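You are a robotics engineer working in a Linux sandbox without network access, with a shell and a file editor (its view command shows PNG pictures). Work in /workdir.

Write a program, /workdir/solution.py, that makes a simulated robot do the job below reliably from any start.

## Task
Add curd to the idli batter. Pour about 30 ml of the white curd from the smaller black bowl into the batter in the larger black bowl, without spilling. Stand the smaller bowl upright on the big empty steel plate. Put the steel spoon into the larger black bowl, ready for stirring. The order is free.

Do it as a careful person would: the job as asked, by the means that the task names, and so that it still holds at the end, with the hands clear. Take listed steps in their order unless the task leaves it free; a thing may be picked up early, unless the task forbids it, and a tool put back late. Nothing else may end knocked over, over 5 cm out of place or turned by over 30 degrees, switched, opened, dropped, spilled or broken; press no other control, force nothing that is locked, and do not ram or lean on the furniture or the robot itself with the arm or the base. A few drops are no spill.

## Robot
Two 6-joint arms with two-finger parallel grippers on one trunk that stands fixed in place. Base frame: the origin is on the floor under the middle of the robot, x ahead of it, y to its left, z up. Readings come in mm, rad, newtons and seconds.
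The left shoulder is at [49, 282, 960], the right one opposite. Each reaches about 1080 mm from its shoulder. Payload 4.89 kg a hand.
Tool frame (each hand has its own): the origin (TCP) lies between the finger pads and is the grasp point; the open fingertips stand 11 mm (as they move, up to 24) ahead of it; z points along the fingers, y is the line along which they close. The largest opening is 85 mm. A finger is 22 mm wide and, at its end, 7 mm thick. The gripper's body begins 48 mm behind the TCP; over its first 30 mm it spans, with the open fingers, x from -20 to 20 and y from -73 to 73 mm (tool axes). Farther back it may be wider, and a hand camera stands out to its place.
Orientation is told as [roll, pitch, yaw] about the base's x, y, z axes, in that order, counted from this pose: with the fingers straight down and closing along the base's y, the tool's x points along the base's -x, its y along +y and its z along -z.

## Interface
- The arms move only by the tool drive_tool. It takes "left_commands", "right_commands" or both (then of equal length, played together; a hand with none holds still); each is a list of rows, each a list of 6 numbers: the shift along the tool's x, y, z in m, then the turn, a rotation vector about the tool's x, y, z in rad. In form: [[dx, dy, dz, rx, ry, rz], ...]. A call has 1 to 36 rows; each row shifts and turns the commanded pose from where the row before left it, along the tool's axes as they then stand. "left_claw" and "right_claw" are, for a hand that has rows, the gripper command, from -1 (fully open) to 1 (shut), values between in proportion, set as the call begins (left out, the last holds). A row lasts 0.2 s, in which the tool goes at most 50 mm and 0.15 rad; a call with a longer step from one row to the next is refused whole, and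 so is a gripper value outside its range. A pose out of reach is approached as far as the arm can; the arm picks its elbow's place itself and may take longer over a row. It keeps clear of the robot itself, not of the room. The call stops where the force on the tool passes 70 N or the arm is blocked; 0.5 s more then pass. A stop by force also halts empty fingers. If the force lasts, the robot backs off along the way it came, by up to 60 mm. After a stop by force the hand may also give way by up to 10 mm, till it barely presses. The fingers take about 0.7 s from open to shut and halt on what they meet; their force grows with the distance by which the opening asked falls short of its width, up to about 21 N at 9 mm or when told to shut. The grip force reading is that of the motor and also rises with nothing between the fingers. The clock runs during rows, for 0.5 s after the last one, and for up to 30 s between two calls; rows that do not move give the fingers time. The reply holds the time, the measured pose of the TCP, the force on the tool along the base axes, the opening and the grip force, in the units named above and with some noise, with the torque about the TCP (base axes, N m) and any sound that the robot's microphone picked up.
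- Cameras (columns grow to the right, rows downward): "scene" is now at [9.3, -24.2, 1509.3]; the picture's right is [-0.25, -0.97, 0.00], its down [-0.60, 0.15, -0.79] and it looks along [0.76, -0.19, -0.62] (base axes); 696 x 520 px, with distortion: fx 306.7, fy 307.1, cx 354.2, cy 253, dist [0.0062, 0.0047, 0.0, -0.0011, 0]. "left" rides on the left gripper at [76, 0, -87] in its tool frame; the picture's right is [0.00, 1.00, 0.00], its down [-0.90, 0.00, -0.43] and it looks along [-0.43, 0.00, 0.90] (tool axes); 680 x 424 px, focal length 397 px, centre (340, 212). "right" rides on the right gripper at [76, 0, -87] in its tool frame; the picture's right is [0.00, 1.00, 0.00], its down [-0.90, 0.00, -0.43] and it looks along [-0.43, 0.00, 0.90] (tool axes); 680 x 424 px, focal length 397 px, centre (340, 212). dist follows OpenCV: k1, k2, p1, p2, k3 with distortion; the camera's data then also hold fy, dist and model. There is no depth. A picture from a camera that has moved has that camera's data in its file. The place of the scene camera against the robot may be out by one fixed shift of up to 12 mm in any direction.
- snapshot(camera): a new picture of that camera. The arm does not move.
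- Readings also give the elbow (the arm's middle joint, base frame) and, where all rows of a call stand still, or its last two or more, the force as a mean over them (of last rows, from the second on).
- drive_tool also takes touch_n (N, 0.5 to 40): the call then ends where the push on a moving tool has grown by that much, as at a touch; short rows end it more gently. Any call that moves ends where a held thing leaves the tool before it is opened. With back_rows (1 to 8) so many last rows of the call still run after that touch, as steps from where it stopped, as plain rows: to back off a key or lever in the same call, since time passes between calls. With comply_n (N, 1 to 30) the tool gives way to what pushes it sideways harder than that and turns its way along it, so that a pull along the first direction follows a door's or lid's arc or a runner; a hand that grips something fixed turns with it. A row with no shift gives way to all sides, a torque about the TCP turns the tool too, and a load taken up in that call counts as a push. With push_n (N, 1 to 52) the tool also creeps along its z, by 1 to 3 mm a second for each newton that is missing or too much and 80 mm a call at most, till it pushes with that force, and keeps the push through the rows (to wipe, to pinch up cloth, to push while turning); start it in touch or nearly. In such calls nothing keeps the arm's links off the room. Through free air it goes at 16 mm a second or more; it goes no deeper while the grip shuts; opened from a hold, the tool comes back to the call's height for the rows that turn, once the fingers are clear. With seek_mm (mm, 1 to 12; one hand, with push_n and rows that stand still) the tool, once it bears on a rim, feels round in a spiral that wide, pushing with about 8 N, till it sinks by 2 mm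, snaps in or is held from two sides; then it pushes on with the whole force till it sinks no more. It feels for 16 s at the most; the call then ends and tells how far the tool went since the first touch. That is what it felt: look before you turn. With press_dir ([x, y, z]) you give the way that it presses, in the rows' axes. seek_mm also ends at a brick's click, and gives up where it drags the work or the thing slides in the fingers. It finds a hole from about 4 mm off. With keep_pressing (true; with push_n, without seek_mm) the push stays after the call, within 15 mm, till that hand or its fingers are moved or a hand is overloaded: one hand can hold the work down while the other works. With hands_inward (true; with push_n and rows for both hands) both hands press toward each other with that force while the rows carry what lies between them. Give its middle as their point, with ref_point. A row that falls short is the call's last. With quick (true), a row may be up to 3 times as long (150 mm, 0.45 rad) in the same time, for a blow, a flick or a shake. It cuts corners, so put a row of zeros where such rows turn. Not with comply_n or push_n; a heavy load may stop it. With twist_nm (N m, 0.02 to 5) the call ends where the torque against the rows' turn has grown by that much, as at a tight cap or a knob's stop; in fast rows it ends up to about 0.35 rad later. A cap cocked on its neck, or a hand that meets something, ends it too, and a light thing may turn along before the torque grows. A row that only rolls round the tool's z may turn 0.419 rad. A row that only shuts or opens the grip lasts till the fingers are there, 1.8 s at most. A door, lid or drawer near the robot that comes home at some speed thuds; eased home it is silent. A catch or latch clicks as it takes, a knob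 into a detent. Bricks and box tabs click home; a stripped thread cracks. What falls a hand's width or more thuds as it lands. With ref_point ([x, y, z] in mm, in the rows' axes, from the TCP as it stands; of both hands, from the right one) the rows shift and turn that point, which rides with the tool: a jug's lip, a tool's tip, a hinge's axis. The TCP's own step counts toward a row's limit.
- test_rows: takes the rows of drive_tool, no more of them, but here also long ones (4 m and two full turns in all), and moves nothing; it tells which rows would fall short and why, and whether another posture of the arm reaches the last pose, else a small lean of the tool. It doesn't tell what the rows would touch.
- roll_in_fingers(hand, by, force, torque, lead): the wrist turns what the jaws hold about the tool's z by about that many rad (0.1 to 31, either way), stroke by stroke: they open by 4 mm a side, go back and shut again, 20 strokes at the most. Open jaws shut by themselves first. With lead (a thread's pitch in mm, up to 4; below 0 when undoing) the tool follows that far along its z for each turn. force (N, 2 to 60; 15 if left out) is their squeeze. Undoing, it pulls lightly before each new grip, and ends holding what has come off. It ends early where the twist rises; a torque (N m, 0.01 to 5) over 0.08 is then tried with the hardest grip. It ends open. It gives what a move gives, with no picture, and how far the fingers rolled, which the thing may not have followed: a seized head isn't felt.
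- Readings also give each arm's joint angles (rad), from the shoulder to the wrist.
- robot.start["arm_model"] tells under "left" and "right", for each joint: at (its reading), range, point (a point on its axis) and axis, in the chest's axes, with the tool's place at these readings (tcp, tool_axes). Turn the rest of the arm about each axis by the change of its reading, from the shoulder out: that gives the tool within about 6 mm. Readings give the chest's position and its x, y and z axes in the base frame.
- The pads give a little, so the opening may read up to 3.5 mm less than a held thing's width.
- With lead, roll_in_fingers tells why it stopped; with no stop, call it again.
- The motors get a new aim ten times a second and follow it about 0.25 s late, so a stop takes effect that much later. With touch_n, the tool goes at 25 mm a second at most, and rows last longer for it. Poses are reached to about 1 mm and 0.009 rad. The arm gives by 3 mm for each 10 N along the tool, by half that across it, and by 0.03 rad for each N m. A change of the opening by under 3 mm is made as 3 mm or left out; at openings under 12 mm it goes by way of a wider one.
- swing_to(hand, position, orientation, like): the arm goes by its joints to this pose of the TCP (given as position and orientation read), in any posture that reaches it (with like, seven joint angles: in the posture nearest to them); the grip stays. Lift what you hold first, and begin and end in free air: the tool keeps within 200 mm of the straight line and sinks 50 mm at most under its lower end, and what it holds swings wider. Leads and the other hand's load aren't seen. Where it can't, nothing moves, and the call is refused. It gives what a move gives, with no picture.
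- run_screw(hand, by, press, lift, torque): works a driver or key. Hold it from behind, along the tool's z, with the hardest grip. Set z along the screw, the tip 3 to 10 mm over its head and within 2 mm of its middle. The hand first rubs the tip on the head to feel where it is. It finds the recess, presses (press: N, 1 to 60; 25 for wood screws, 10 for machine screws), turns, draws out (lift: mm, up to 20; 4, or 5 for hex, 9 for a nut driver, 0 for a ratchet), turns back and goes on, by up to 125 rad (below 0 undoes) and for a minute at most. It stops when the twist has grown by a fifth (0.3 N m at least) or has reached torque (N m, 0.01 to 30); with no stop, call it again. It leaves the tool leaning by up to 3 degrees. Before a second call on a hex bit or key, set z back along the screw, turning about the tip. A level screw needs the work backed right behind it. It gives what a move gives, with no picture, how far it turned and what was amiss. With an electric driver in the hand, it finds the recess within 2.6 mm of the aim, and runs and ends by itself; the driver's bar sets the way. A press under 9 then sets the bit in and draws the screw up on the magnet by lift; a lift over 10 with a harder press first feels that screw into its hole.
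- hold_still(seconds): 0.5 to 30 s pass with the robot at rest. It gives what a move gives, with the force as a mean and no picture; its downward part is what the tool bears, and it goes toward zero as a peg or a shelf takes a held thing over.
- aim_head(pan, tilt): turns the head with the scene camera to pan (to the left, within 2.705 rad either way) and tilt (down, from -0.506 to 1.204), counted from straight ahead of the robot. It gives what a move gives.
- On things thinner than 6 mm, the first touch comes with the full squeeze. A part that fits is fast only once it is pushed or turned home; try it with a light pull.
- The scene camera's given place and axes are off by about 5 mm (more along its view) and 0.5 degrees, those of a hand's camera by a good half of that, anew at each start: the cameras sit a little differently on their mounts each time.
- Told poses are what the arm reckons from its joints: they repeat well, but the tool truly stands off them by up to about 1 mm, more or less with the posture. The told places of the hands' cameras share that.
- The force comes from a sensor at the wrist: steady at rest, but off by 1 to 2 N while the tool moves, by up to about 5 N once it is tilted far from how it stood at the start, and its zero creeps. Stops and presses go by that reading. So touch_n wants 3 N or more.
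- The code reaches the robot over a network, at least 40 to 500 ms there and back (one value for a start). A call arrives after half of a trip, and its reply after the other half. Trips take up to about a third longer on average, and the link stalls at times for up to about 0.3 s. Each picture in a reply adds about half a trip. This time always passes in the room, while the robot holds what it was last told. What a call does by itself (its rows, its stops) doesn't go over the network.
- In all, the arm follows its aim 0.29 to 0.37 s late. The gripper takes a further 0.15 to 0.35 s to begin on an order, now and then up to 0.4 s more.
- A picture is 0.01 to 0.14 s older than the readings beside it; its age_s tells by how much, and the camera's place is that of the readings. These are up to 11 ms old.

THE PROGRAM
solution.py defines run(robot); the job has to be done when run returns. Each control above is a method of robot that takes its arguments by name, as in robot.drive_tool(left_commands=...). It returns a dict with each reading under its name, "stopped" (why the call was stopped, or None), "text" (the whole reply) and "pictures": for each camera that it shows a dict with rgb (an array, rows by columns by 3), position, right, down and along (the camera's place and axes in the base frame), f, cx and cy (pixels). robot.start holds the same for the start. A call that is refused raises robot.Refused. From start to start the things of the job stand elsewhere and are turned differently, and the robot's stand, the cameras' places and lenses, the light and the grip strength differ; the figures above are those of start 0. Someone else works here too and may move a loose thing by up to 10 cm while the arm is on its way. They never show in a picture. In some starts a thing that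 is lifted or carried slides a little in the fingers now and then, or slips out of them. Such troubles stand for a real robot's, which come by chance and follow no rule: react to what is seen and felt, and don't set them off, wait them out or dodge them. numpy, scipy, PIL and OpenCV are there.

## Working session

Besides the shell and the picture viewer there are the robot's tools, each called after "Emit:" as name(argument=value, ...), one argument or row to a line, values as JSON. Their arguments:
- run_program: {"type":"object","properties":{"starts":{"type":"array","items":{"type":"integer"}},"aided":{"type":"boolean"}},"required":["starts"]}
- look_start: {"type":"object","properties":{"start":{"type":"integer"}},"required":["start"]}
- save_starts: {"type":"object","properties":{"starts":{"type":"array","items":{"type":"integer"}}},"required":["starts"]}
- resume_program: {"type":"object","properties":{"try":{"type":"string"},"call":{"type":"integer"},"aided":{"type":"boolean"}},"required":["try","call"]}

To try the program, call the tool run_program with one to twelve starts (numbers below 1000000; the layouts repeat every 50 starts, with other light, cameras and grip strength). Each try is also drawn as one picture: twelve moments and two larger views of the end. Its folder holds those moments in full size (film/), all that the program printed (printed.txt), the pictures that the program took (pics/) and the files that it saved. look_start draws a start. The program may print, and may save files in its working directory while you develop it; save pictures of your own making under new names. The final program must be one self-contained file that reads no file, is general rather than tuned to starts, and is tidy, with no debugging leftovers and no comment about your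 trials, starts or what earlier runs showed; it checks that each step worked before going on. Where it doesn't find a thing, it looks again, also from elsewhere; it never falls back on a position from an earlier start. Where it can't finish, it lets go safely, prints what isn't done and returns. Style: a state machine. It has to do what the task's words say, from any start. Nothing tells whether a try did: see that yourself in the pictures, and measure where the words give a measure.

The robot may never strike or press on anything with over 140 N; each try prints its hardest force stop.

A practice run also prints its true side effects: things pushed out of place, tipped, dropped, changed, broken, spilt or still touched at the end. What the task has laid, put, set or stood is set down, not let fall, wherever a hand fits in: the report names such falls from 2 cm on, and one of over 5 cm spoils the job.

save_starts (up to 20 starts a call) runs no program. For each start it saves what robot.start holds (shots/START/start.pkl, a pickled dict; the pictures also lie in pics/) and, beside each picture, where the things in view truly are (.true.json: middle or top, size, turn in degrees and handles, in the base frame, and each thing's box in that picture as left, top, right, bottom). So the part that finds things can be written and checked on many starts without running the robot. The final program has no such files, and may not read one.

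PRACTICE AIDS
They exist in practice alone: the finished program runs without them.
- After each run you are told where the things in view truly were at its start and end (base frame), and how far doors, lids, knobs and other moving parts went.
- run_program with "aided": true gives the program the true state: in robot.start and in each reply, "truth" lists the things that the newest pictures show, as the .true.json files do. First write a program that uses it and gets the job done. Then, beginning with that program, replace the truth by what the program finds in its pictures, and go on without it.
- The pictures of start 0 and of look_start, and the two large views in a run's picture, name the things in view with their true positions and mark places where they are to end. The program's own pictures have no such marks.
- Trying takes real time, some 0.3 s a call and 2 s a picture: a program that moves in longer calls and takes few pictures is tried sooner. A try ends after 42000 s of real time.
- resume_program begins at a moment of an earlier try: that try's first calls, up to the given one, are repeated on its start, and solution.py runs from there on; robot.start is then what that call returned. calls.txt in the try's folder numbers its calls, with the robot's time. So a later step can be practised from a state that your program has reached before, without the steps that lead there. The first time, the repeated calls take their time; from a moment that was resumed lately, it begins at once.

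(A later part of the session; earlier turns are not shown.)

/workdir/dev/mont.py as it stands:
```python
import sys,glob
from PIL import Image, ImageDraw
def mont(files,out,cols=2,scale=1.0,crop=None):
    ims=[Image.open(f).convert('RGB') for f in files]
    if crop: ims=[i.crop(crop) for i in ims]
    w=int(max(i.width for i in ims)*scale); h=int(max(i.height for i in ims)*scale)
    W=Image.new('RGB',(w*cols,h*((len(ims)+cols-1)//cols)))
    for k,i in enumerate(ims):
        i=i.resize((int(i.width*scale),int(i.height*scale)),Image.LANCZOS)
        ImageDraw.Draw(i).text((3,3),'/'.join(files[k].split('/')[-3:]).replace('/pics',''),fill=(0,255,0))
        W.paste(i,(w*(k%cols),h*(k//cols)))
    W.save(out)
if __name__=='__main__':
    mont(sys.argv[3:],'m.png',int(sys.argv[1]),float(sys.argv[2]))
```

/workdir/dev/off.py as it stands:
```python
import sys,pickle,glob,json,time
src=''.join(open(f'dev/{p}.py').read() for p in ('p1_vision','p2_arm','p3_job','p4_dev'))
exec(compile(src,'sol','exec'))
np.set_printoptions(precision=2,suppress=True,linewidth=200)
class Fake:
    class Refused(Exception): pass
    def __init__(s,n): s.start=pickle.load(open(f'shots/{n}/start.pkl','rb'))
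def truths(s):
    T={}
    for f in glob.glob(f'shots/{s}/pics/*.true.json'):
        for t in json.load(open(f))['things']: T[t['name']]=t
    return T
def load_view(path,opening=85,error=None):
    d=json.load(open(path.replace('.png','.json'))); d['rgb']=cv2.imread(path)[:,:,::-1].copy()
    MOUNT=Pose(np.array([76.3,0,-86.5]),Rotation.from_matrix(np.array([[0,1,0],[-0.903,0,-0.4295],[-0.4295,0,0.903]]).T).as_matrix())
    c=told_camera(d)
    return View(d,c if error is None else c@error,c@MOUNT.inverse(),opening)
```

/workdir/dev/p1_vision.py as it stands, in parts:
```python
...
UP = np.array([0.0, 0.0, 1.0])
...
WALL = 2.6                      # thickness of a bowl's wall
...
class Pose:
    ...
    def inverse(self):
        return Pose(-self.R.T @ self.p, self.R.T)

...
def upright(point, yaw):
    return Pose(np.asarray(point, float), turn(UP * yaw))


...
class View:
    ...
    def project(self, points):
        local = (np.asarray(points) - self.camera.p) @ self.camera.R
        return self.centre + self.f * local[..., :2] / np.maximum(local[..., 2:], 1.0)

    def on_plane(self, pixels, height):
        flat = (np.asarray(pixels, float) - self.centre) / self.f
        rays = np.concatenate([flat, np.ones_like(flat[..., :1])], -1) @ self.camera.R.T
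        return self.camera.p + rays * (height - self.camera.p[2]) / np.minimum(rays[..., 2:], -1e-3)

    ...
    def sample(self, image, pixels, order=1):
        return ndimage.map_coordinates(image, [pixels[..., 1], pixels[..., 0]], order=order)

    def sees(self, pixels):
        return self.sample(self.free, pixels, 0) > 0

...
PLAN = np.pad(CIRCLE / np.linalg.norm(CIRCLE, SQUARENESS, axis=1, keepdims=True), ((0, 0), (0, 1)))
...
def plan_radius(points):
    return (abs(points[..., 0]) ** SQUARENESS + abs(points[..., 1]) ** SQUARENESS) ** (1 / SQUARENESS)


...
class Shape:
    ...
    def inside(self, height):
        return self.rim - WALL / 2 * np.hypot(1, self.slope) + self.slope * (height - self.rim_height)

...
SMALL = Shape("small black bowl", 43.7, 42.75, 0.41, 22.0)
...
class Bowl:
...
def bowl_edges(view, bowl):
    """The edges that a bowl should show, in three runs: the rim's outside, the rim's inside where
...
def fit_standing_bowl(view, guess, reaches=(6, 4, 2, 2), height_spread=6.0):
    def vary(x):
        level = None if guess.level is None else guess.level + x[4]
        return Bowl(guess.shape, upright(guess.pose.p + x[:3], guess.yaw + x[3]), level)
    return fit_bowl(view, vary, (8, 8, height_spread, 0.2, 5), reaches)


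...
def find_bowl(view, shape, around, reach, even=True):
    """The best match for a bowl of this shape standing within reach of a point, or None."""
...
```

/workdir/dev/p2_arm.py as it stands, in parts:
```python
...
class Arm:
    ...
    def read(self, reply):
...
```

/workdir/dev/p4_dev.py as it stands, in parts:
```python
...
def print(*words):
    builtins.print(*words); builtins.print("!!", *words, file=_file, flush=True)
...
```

View /workdir/m.png

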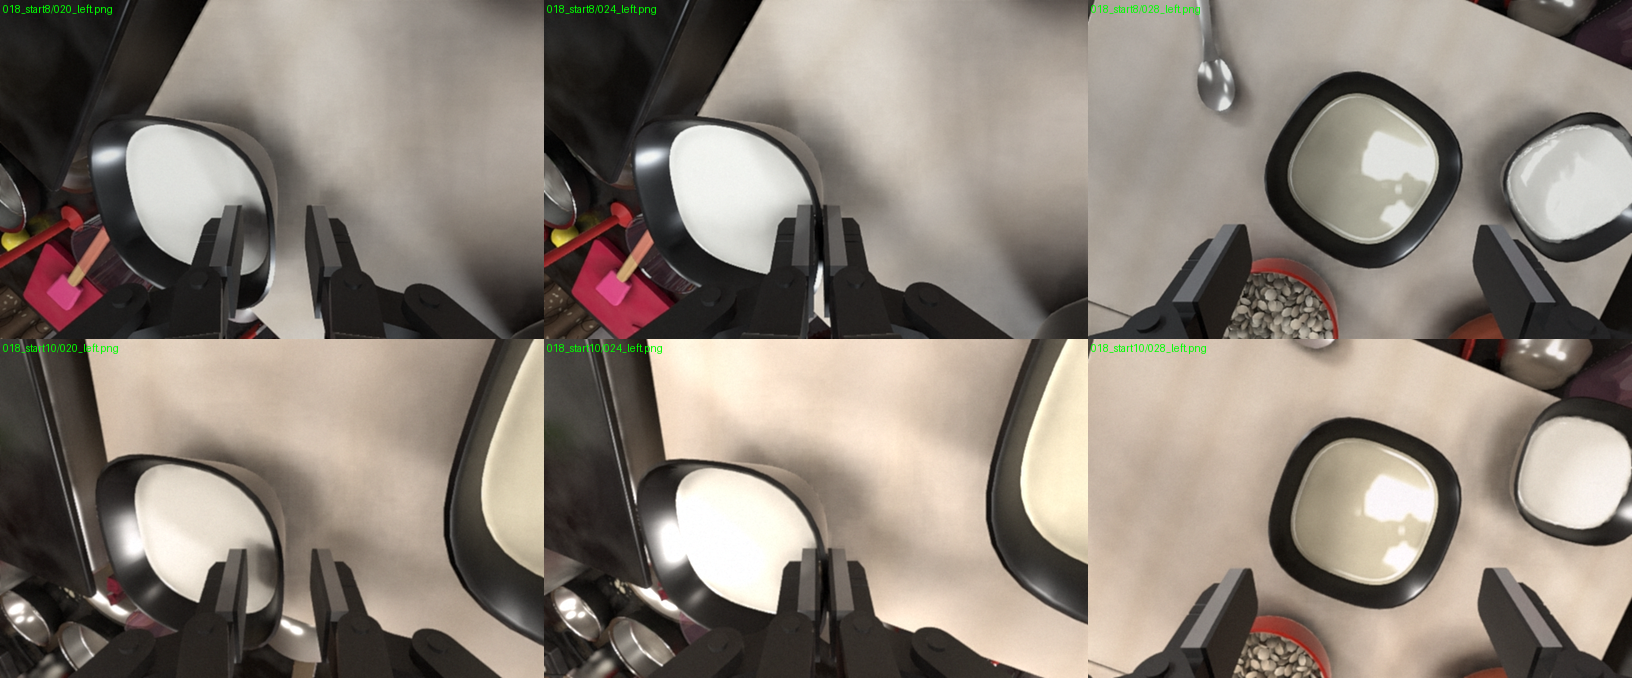

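```bash
cd /workdir; p(){ echo runs/018_start8/pics/$1_left.png; }; python3 dev/mont.py 4 0.62 $(p 031) $(p 036) $(p 039) $(p 043) $(p 046) $(p 056) $(p 059) $(p 062) $(p 065) $(p 069) $(p 072) $(p 075) 2>&1 | tail -1
```

```text
(no output)
```

View /workdir/m.png

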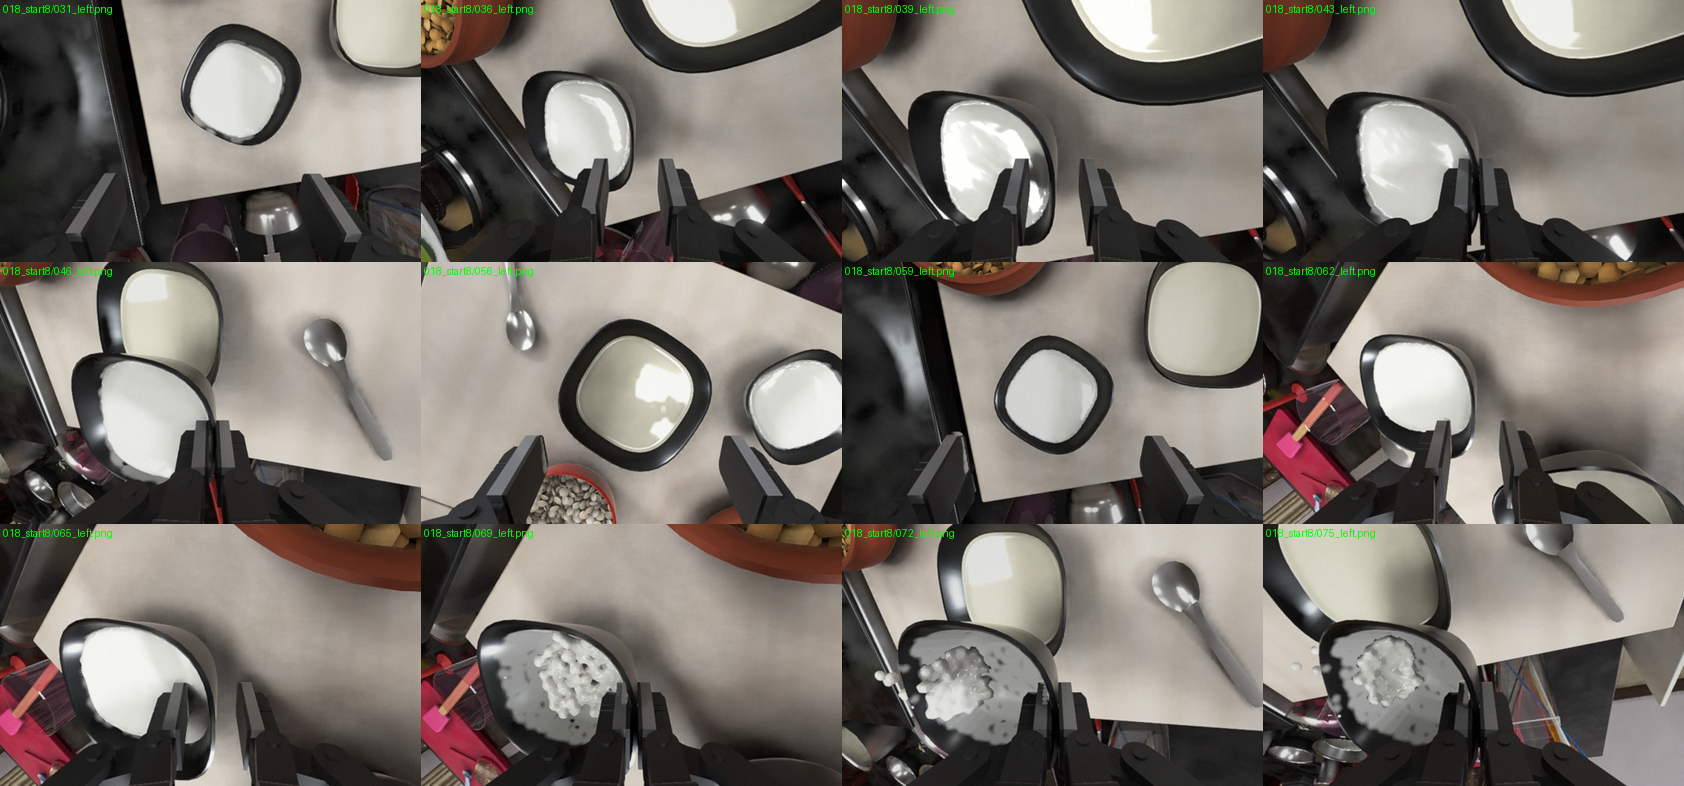

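```bash
cd /workdir; for r in 015_start2 016_start2 017_start2 017_start5 018_start5 018_start8 018_start10 013_start2 013_start5; do echo "== $r"; f=runs/$r/log.txt; [ -f $f ] || f=runs/$r/printed.txt; grep -E "^\[[0-9]+\] (aim|pour|check_pour|stand_bowl|put_back|grip_bowl|lay_spoon)|^held|left the tool|set down" $f | grep -v '^!!' | cut -c1-62 | awk '{printf "%s | ", $0} END {print ""}' | sed 's/  */ /g' | cut -c1-1500; done
```

```text
== 015_start2
[26] grip_bowl | held 55 55 depth 17.45 [0.97 0.48 0.22] | [39] aim | held 10 51 depth 11.01 [1.22 1.28 0.21] | [44] pour | held 25 25 depth 11.01 [1.22 1.28 0.21] | held 17 18 depth 11.01 [1.22 1.28 0.21] | held 17 17 depth 11.01 [1.22 1.28 0.21] | held 17 17 depth 11.01 [1.22 1.28 0.21] | held 19 19 depth 11.01 [1.22 1.28 0.21] | held 19 19 depth 11.01 [1.22 1.28 0.21] | held 15 15 depth 11.01 [1.22 1.28 0.21] | held 16 16 depth 11.01 [1.22 1.28 0.21] | [90] check_pour | held 14 14 depth 11.01 [1.22 1.28 0.21] | [92] stand_bowl | held 15 15 depth 11.01 [1.22 1.28 0.21] | held 15 15 depth 11.01 [1.22 1.28 0.21] | set down True [-0.18 0.13 2.66] [-0.4 1. 0.7] | [144] lay_spoon | [153] lay_spoon | [160] lay_spoon | [168] lay_spoon | [175] lay_spoon | [183] lay_spoon | [190] lay_spoon | [198] lay_spoon | [198] put_back | set down True [-0.15 0.31 -0.17] [0.5 0.7 1. ] | 
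== 016_start2
[31] lay_spoon | 
== 017_start2
[21] grip_bowl | [34] aim | [34] put_back | set down True [0.08 0.37 5.46] [-0.1 0. 1.1] | [60] grip_bowl | [73] aim | [73] put_back | set down True [-0.63 -0.31 10.03] [-0.3 1.4 1.5] | [97] grip_bowl | [111] aim | [111] put_back | set down True [-0.58 0.23 -0.74] [0.2 0.4 1.7] | [137] grip_bowl | [150] aim | [150] put_back | set down True [ 0.04 -0.25 1.47] [0.4 0.8 0.8] | [176] grip_bowl | [188] aim | [188] put_back | set down True [-0.5 -0.05 1.52] [0.7 0.7 1. ] | [215] grip_bowl | [228] aim | [228] put_back | set down True [0.17 0.03 0.91] [0.1 0.7 1.3] | [254] grip_bowl | [267] aim | [267] put_back | set down True [0.54 0.3 0.29] [0.2 0.7 1.5] | 
== 017_start5
[19] grip_bowl | [37] aim | [41] pour | pour: the left hand did not get where it should (stopped in ro | 
== 018_start5
[23] grip_bowl | held 32 32 depth 14.15 [ 0.89 -0.04 0.07] | [34] aim | held 11 92 depth 8.91 [1.1 0.17 0.06] | [38] put_back | set down True [-0.32 0.54 -0.09] [-0.3 -0.1 -0.2] | [64] grip_bowl | held 22 22 depth 24.29 [ 0.52 -0.11 -0.12] | [76] aim | held 4 47 depth 15.29 [ 0.52 -0.11 -0.12] | [80] pour | held 12 12 depth 15.29 [ 0.52 -0.11 -0.12] | held 7 20 depth 13.29 [ 0.52 -0.11 -0.12] | held 21 21 depth 13.29 [ 0.52 -0.11 -0.12] | [103] check_pour | held 18 18 depth 13.29 [ 0.52 -0.11 -0.12] | [105] stand_bowl | held 0 18 depth 2.29 [ 0.52 -0.11 -0.12] | set down True [-0.22 0.21 1.17] [-0.5 -0.1 -0.5] | [147] lay_spoon | 
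== 018_start8
[24] grip_bowl | held 52 52 depth 15.28 [ 0.29 0.08 -0.1 ] | [36] aim | stopped: stopped in row 7 (left hand): the held thing left the | [56] grip_bowl | held 12 12 depth 18.76 [ 0.01 -0.07 0.28] | [67] aim | held 9 19 depth 11.76 [ 0.01 -0.07 0.28] | [71] put_back | set down True [-0.96 -0.27 4.92] [ 0.5 -0.2 1.1] | [95] grip_bowl | held 9 9 depth 24.15 [-0.11 -0.06 0.14] | [107] aim | held 9 9 depth 24.15 [-0.11 -0.06 0.14] | [112] pour | held 6 6 depth 24.15 [-0.11 -0.06 0.14] | held 5 9 depth 24.15 [-0.11 -0.06 0.14] | held 2 6 depth 24.15 [-0.11 -0.06 0.14] | [136] check_pour | held 7 7 depth 24.15 [-0.11 -0.06 0.14] | [138] stand_bowl | held 7 7 depth 24.15 [-0.11 -0.06 0.14] | set down True [-0.04 0.56 5.82] [ 0.5 -0.2 1.3] | [182] lay_spoon | stopped: stopped in row 6 (left hand): the held thing left the | [212] lay_spoon | 
== 018_start10
[25] grip_bowl | held 13 13 depth 16.15 [0.68 0.93 0.02] | [39] aim | stopped: stopped in row 5 (left hand): the held thing left the | [55] grip_bowl | held 22 22 depth 17.27 [ 1.02 0.55 -0.4 ] | [69] aim | held 66 66 depth 17.01 [ 1.08 0.51 -0.41] | [73] pour | held 32 32 depth 17.01 [ 1.08 0.51 -0.41] | held 16 16 depth 17.01 [ 1.08 0.51 -0.41] | held 15 15 depth 17.01 [ 1.08 0.51 -0.41] | [100] check_pour | held 21 21 depth 17.01 [ 1.08 0.51 -0.41] | [102] stand_bowl | held 23 23 depth 17.01 [ 1.08 0.51 -0.41] | set down True [-0.58 -0.07 8.77] [0. 0.5 0.2] | [168] lay_spoon | 
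== 013_start2
<run_path>.Trouble: the left hand did not get where it should | 
== 013_start5
```

```bash
cd /workdir; cat dev/t_slide2.py; cat runs/017_start5/printed.txt | cut -c1-200 | head -20; ls runs/017_start5/pics runs/017_start2/pics | grep left.png | cut -c1-3 | tr '\n' ' '
```

```text
exec(open('dev/off.py').read())
run,side,hand,depth=sys.argv[1],int(sys.argv[2]),int(sys.argv[3]),float(sys.argv[4])
held=wall_pinch(side,hand,depth).inverse(); out=[]
def moved(s,droop,pivot,sx=0):
    spin=turn(np.array([droop,pivot,0])*DEG); tips=UP*(TIP-3)
    return Pose(tips-spin@tips,spin)@held.shifted(np.array([sx,0,s]))
for n in sys.argv[5:]:
    v=load_view(f'runs/{run}/pics/{int(n):03d}_left.png',2.5)
    best=max((edge_count(v,Bowl(SMALL,v.tool@moved(s,d,p),None)),s,d,p) for s in range(-2,17,2) for d in range(-3,31,3) for d in [d*-hand] for p in range(-15,16,3))
    _,s,d,p=best; sx=0
    for it in range(4):
        c,s,d,p,sx=max((edge_count(v,Bowl(SMALL,v.tool@moved(s+a,d+b,p+e,sx+g),None)),s+a,d+b,p+e,sx+g) for a in (-.7,0,.7) for b in (-1,0,1) for e in (-1,0,1) for g in (-.7,0,.7))
    print(n,'count %.0f slide %.1f droop %.0f pivot %.0f x %.1f'%(c,s,d,p,sx))
    im=(v.rgb[:,:,::-1]**0.7*255).astype(np.uint8).copy()
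    q,_,ok=bowl_edges(v,Bowl(SMALL,v.tool@moved(s,d,p,sx),None))
    for q in q[:120]: cv2.circle(im,tuple(int(round(a)) for a in q),1,(0,255,0),-1)
    im=im[100:400,300:620] if hand<0 else im[100:400,60:380]
    im=cv2.resize(im,None,fx=1.2,fy=1.2); cv2.putText(im,n,(5,20),0,.7,(255,255,0),2); out.append(im)
while len(out)%4: out.append(out[0]*0)
cv2.imwrite('m.png',np.vstack([np.hstack(out[k:k+4]) for k in range(0,len(out),4)]))
[0] park
[0] next_task
[0] find_batter
[10] find_curd
curd 94.22
[19] grip_bowl
pinches [(4.7, 2, -1), (6.5, 1, -1), (inf, 0, 0)]
[37] aim
way 65.93 3.33
[41] pour
first 41.23 level0 33.26 33.33
CAL 30 33.42 1.17 52 depth 6.32
CAL 38.23 33.39 1.01 52 depth 6.32
CAL 41.23 33.38 0.9 54 depth 6.32
CAL 44.23 34.97 12.8 47 depth 6.32
CAL 48.23 36.02 20.8 41 depth 6.32
pour: the left hand did not get where it should (stopped in row 4 (left hand): the held thing left the tool; the commanded pose is now the measured one)
[132] recover
[132] next_task
[132] find_batter
000 004 006 009 012 015 018 022 032 035 037 041 045 055 058 060 064 068 077 080 082 086 089 098 100 103 106 109 118 121 123 126 130 138 141 143 146 149 000 004 006 009 011 014 017 021 024 030 034 041 044 051 054 061 064 071 074 081 086 088 091 093 095 098 100 102 105 107 109 
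```

```bash
cd /workdir; time python3 dev/t_slide2.py 018_start5 2 1 24.3 49 52 55 59 62 67 70 2>&1 | tail -8; ls runs/018_start5/pics | grep left.png | cut -c1-3 | tr '\n' ' '; grep pinches runs/018_start5/log.txt
```

```text
49 count 28 slide -2.7 droop 0 pivot 1 x 0.7
Traceback (most recent call last):
  File "/workdir/dev/t_slide2.py", line 8, in <module>
    v=load_view(f'runs/{run}/pics/{int(n):03d}_left.png',2.5)
  File "<string>", line 14, in load_view
FileNotFoundError: [Errno 2] No such file or directory: 'runs/018_start5/pics/052_left.json'
000 004 006 009 011 014 016 020 024 026 036 039 041 045 049 051 055 059 062 067 070 078 081 083 086 089 098 104 107 pinches [(1.5, 2, 1), (3.2, 2, -1), (4.2, 1, 1)]
pinches [(1.5, 2, 1), (3.3, 2, -1), (4.2, 1, 1)]
real	0m2.806s
user	0m2.507s
sys	0m0.157s
```

View /workdir/m.png

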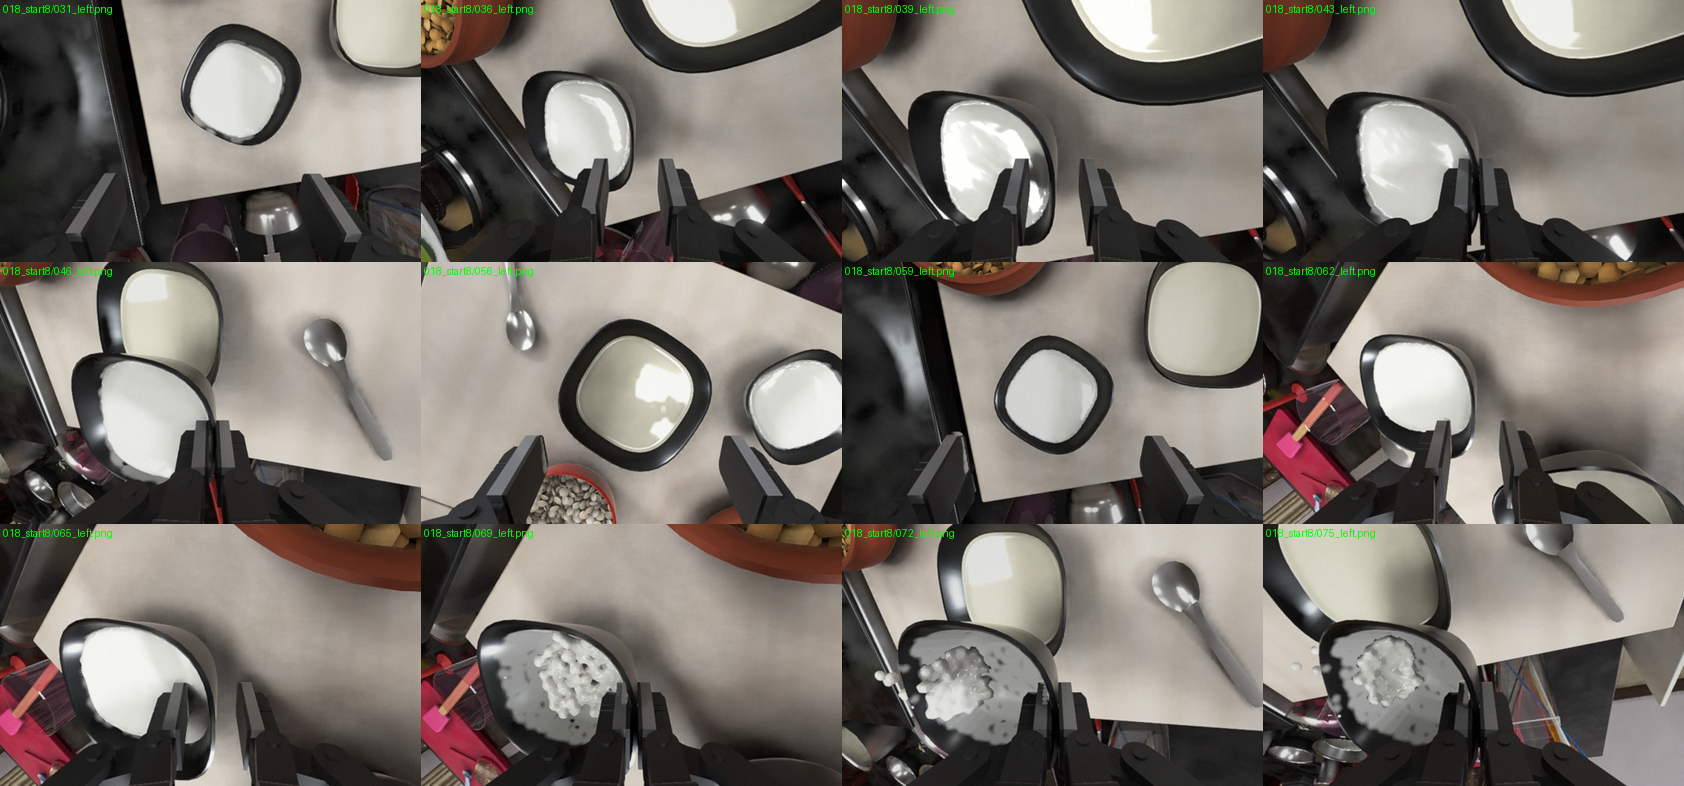

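```bash
cd /workdir; time python3 dev/t_slide2.py 018_start5 2 1 24.3 49 51 55 59 62 67 70 24 2>&1 | tail -8
```

```text
49 count 28 slide -2.7 droop 0 pivot 1 x 0.7
51 count 38 slide 10.0 droop 3 pivot 0 x 0.0
55 count 37 slide 10.0 droop 3 pivot 0 x 0.0
59 count 22 slide 4.1 droop -2 pivot -5 x -0.7
62 count 22 slide 4.7 droop -1 pivot -3 x 0.0
67 count 30 slide 4.7 droop -1 pivot -2 x 0.0
70 count 39 slide 14.0 droop -2 pivot 2 x 0.7
24 count 30 slide 3.3 droop -1 pivot -2 x 0.7
real	0m16.905s
user	0m16.918s
sys	0m0.067s
```

View /workdir/m.png

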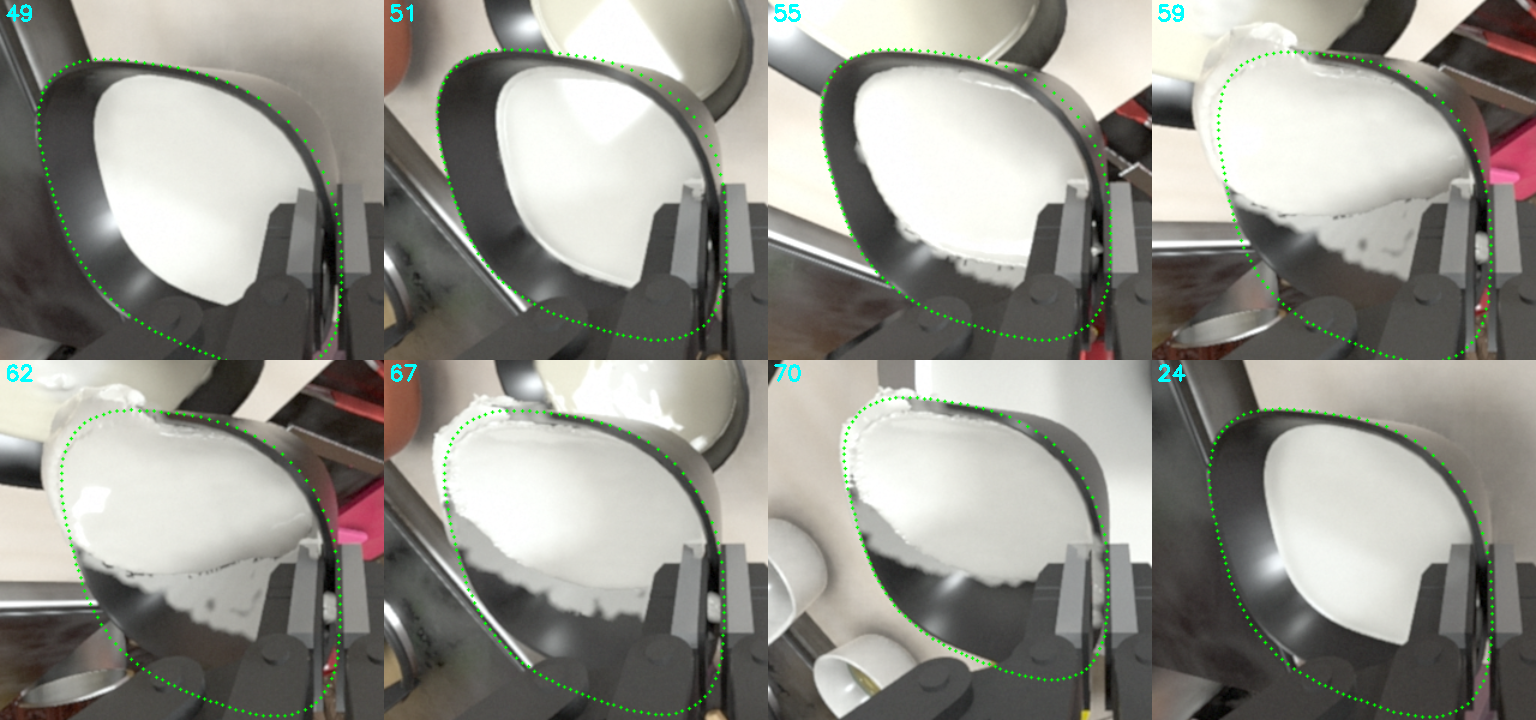

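```bash
cd /workdir; cat > dev/t_left.py <<'E'
exec(open('dev/off.py').read())
def shore_points(view,bowl):
    hs=np.arange(41,2.5,-0.25)
    pts=PLAN[:,None,:]*SMALL.inside(hs)[None,:,None]+UP*hs[None,:,None]
    eye=bowl.pose.inverse()(view.camera.p)
    thru=eye+(pts-eye)*((SMALL.rim_height-eye[2])/(pts[...,2:]-eye[2]))
    px=view.project(bowl.pose(pts))
    vis=(plan_radius(thru)<SMALL.rim-1.6)&view.sees(px)
    g=view.sample(view.grey,px)
    return pts,px,vis,g,hs
def volume(surface):
    t=np.arange(-44,44.1,1.0); x,y=np.meshgrid(t,t); P=np.stack([x,y,0*x],-1)
    floor=np.maximum(WALL,(plan_radius(P)-SMALL.inside(0))/SMALL.slope)
    return np.clip(np.minimum(surface(x,y),44)-floor,0,None).sum()/1000
out=[]
for arg in sys.argv[1:]:
    run,n=arg.split(':'); v=load_view(f'runs/{run}/pics/{int(n):03d}_left.png',85)
    mid=v.on_plane(v.centre,868+25); mid[2]=868
    b=find_bowl(v,SMALL,mid,90,even=False)
    if b is None:
        cands=[fit_standing_bowl(v,Bowl(SMALL,upright(mid+(dx,dy,0),yaw),None),(12,7,4,2,2)) for yaw in (0,.39,.79,1.18) for dx in (-5,5) for dy in (-5,5)]
        b=max(cands,key=lambda b:b.rim_found)
    pts,px,vis,g,hs=shore_points(v,b)
    white=np.percentile(g[vis],85); 
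    isw=(g>0.6*white)
    im=(v.rgb[:,:,::-1]**0.8*255).astype(np.uint8).copy(); c=v.project(b.pose(UP*30)); S=3
    half=int(62*v.f/np.linalg.norm(b.pose.p+UP*30-v.camera.p)); S=200/half
    M=np.array([[S,0,200-S*c[0]],[0,S,200-S*c[1]]]); im=cv2.warpAffine(im,M,(400,400),flags=cv2.INTER_CUBIC)
    dot=lambda q,col: cv2.circle(im,tuple(int(round(a)) for a in M@[*q,1]),1,col,-1)
    for q in bowl_edges(v,b)[0][:120]: dot(q,(0,255,0))
    sh=[]
    for k in range(120):
        dark=np.nonzero(~isw[k]&vis[k])[0]
        if len(dark)==0: 
            continue
        j=dark[-1]+1
        if j<len(hs) and vis[k,j]: sh.append(pts[k,j]); dot(px[k,j],(0,0,255))
    sh=np.array(sh); A=np.c_[np.ones(len(sh)),sh[:,:2]]; w=np.ones(len(sh))
    for it in range(8):
        x=np.linalg.lstsq(A*w[:,None],sh[:,2]*w,rcond=None)[0]; r=sh[:,2]-A@x; w=1/np.sqrt(1+(r/1.5)**2)
    for p in sh: dot(v.project(b.pose([p[0],p[1],x@[1,p[0],p[1]]])),(255,100,0))
    print(arg,'rim',b.rim_found,'z %.1f'%b.pose.p[2],'n',len(sh),'h0 %.1f slope %.1f deg rms %.1f'%(x[0],np.degrees(np.arctan(np.hypot(*x[1:]))),np.median(abs(r))),'ml %.1f'%volume(lambda X,Y:x[0]+x[1]*X+x[2]*Y))
    cv2.putText(im,arg,(5,20),0,.6,(255,255,0),2); out.append(im)
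while len(out)%4: out.append(out[0]*0)
cv2.imwrite('m.png',np.vstack([np.hstack(out[k:k+4]) for k in range(0,len(out),4)]))
E
grep -E "WEIGHT|batter|tilt|curd" runs/013_start4/printed.txt runs/013_start3/printed.txt | cut -c1-110; ls runs/013_start4/pics runs/013_start3/pics runs/015_start1/pics runs/015_start2/pics runs/015_start6/pics | grep -E "left.png|:" | cut -c1-18 | sed 's/_left.png//' | tr '\n' ' '; python3 dev/t_left.py 018_start4:96 018_start5:107 018_start7:84 018_start9:84 018_start10:112 018_start4:54 018_start10:72 018_start4:11
```

```text
runs/013_start4/printed.txt:curd level 29.94 batter 33.26
runs/013_start4/printed.txt:[86] WEIGHT 193.2 g [179.0, 198.0, 192.0, 198.0, 199.0]
runs/013_start4/printed.txt:[108] tilt 50 ([723.0, 291.0, 964.0], -128.0, 49) [724. 291. 964.]
runs/013_start4/printed.txt:[171] WEIGHT 181.2 g [187.0, 164.0, 191.0, 189.0, 176.0]
runs/013_start4/printed.txt:batter 35.86 19.5 ml 120
runs/013_start4/printed.txt:[221] tilt 56 ([725.0, 288.0, 967.0], -131.0, 55) [726. 289. 966.]
runs/013_start4/printed.txt:[283] WEIGHT 157.4 g [159.0, 154.0, 160.0, 151.0, 164.0]
runs/013_start4/printed.txt:batter 37.5 32.4 ml 119
runs/013_start4/printed.txt:[336] tilt 62 ([726.0, 286.0, 968.0], -137.0, 62) [726. 286. 967.]
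runs/013_start4/printed.txt:[398] WEIGHT 152.3 g [164.0, 150.0, 172.0, 134.0, 142.0]
runs/013_start4/printed.txt:batter 33.26 0.0 ml 0
runs/013_start3/printed.txt:curd level 27.84 batter 33.2
runs/013_start3/printed.txt:[92] WEIGHT 191.4 g [227.0, 188.0, 168.0, 191.0, 183.0]
runs/013_start3/printed.txt:[115] tilt 50 ([672.0, 227.0, 963.0], -128.0, 49) [672. 228. 963.]
runs/013_start3/printed.txt:[183] WEIGHT 186.4 g [171.0, 190.0, 212.0, 167.0, 193.0]
runs/013_start3/printed.txt:batter 32.77 -3.1 ml 118
runs/013_start3/printed.txt:[234] tilt 56 ([674.0, 223.0, 965.0], -131.0, 54) [674. 225. 965.]
runs/013_start3/printed.txt:[303] WEIGHT 131.8 g [96.0, 126.0, 181.0, 144.0, 111.0]
runs/013_start3/printed.txt:batter 33.94 5.4 ml 120
runs/013_start3/printed.txt:[356] tilt 62 ([674.0, 222.0, 964.0], -136.0, 61) [674. 223. 965.]
runs/013_start3/printed.txt:[424] WEIGHT 155.4 g [161.0, 146.0, 170.0, 163.0, 137.0]
runs/013_start3/printed.txt:batter 34.67 10.9 ml 116
runs/013_start3/pi 000 004 006 009 012 015 021 068 075 125 127 134 141 187 189 196 203 248 250 runs/013_start4/pi 000 004 006 009 012 016 022 068 075 126 128 135 142 189 191 198 205 250 253 runs/015_start1/pi 000 004 006 009 011 014 016 020 024 026 030 034 038 041 045 049 052 056 061 064 066 076 078 081 083 087 095 098 101 104 107 110 113 116 119 122 125 128 131 134 runs/015_start2/pi 000 004 006 009 011 014 016 020 024 027 031 035 038 042 046 049 053 057 062 065 067 077 079 082 084 088 095 099 101 104 107 110 112 116 118 122 124 127 130 133 runs/015_start6/pi 000 004 006 009 011 014 016 020 024 026 030 034 038 041 045 049 052 056 061 064 066 076 078 081 083 087 095 098 101 104 107 110 113 116 119 122 125 128 131 134 018_start4:96 rim 83 z 871.0 n 37 h0 18.5 slope 30.9 deg rms 0.2 ml 57.5
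018_start5:107 rim 61 z 871.8 n 49 h0 21.0 slope 27.5 deg rms 0.3 ml 64.9
018_start7:84 rim 86 z 872.1 n 120 h0 12.4 slope 9.9 deg rms 0.3 ml 27.1
018_start9:84 rim 70 z 871.5 n 57 h0 10.3 slope 39.2 deg rms 1.0 ml 37.8
018_start10:112 rim 81 z 872.9 n 49 h0 17.4 slope 30.1 deg rms 0.7 ml 52.6
018_start4:54 rim 76 z 870.2 n 74 h0 13.8 slope 30.2 deg rms 1.2 ml 39.5
018_start10:72 rim 80 z 872.1 n 84 h0 13.7 slope 31.0 deg rms 1.3 ml 40.0
018_start4:11 rim 7 z 869.2 n 10 h0 -99.8 slope 75.4 deg rms 0.2 ml 5.4
```

View /workdir/m.png

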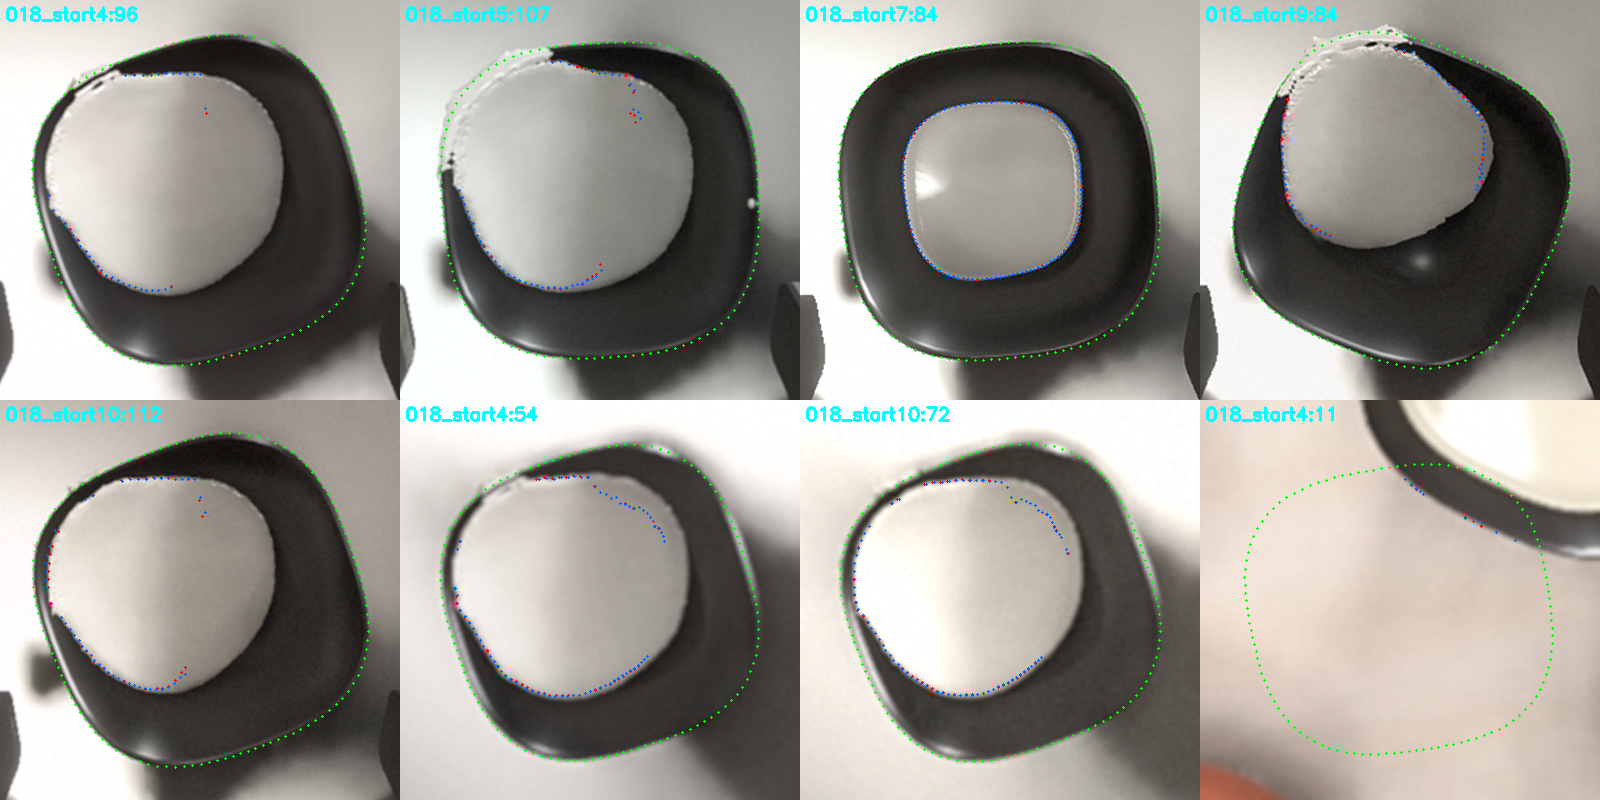

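```bash
cd /workdir; python3 - <<'E'
s=open('dev/t_left.py').read()
s=s.replace("""    pts=PLAN[:,None,:]*SMALL.inside(hs)[None,:,None]+UP*hs[None,:,None]
""","""    rad=np.concatenate([SMALL.inside(hs),np.arange(SMALL.inside(2.5),0,-0.15)]); hs=np.concatenate([hs,np.full(len(rad)-len(hs),2.5)])
    pts=PLAN[:,None,:]*rad[None,:,None]+UP*hs[None,:,None]
""")
s=s.replace("""    white=np.percentile(g[vis],85); 
    isw=(g>0.6*white)
""","""    white=np.percentile(g[vis],85); dark=np.percentile(g[vis],10)
    isw=(g>dark+0.33*(white-dark))
""")
open('dev/t_left.py','w').write(s)
E
python3 dev/t_left.py 018_start4:96 018_start5:107 018_start7:84 018_start9:84 018_start10:112 018_start4:54 018_start10:72 018_start9:55 013_start4:126 013_start4:189 013_start4:250 013_start3:125 013_start3:187 013_start3:248 015_start1:76 015_start6:76
```

```text
018_start4:96 rim 83 z 871.0 n 99 h0 19.7 slope 29.9 deg rms 0.9 ml 61.5
018_start5:107 rim 61 z 871.8 n 99 h0 22.7 slope 25.6 deg rms 0.7 ml 70.6
018_start7:84 rim 86 z 872.1 n 120 h0 12.5 slope 9.8 deg rms 0.3 ml 27.5
018_start9:84 rim 70 z 871.5 n 104 h0 13.5 slope 35.5 deg rms 0.6 ml 43.5
018_start10:112 rim 81 z 872.9 n 100 h0 18.2 slope 30.9 deg rms 0.8 ml 56.1
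018_start4:54 rim 76 z 870.2 n 100 h0 20.7 slope 28.6 deg rms 1.0 ml 64.6
018_start10:72 rim 80 z 872.1 n 100 h0 18.7 slope 30.6 deg rms 1.0 ml 58.0
018_start9:55 rim 81 z 869.0 n 101 h0 13.8 slope 36.3 deg rms 0.7 ml 45.6
013_start4:126 rim 102 z 867.0 n 96 h0 23.8 slope 25.0 deg rms 0.8 ml 75.1
013_start4:189 rim 114 z 867.1 n 103 h0 18.7 slope 29.6 deg rms 0.9 ml 57.1
013_start4:250 rim 116 z 867.2 n 104 h0 14.4 slope 32.5 deg rms 0.7 ml 43.7
013_start3:125 rim 105 z 864.7 n 100 h0 23.9 slope 23.0 deg rms 0.8 ml 74.2
013_start3:187 rim 109 z 864.7 n 103 h0 19.3 slope 27.5 deg rms 1.0 ml 58.0
013_start3:248 rim 107 z 864.6 n 105 h0 17.4 slope 28.2 deg rms 0.9 ml 51.1
015_start1:76 rim 79 z 871.6 n 107 h0 12.8 slope 33.7 deg rms 0.8 ml 39.4
015_start6:76 rim 73 z 873.5 n 107 h0 12.7 slope 35.4 deg rms 0.6 ml 40.9
```

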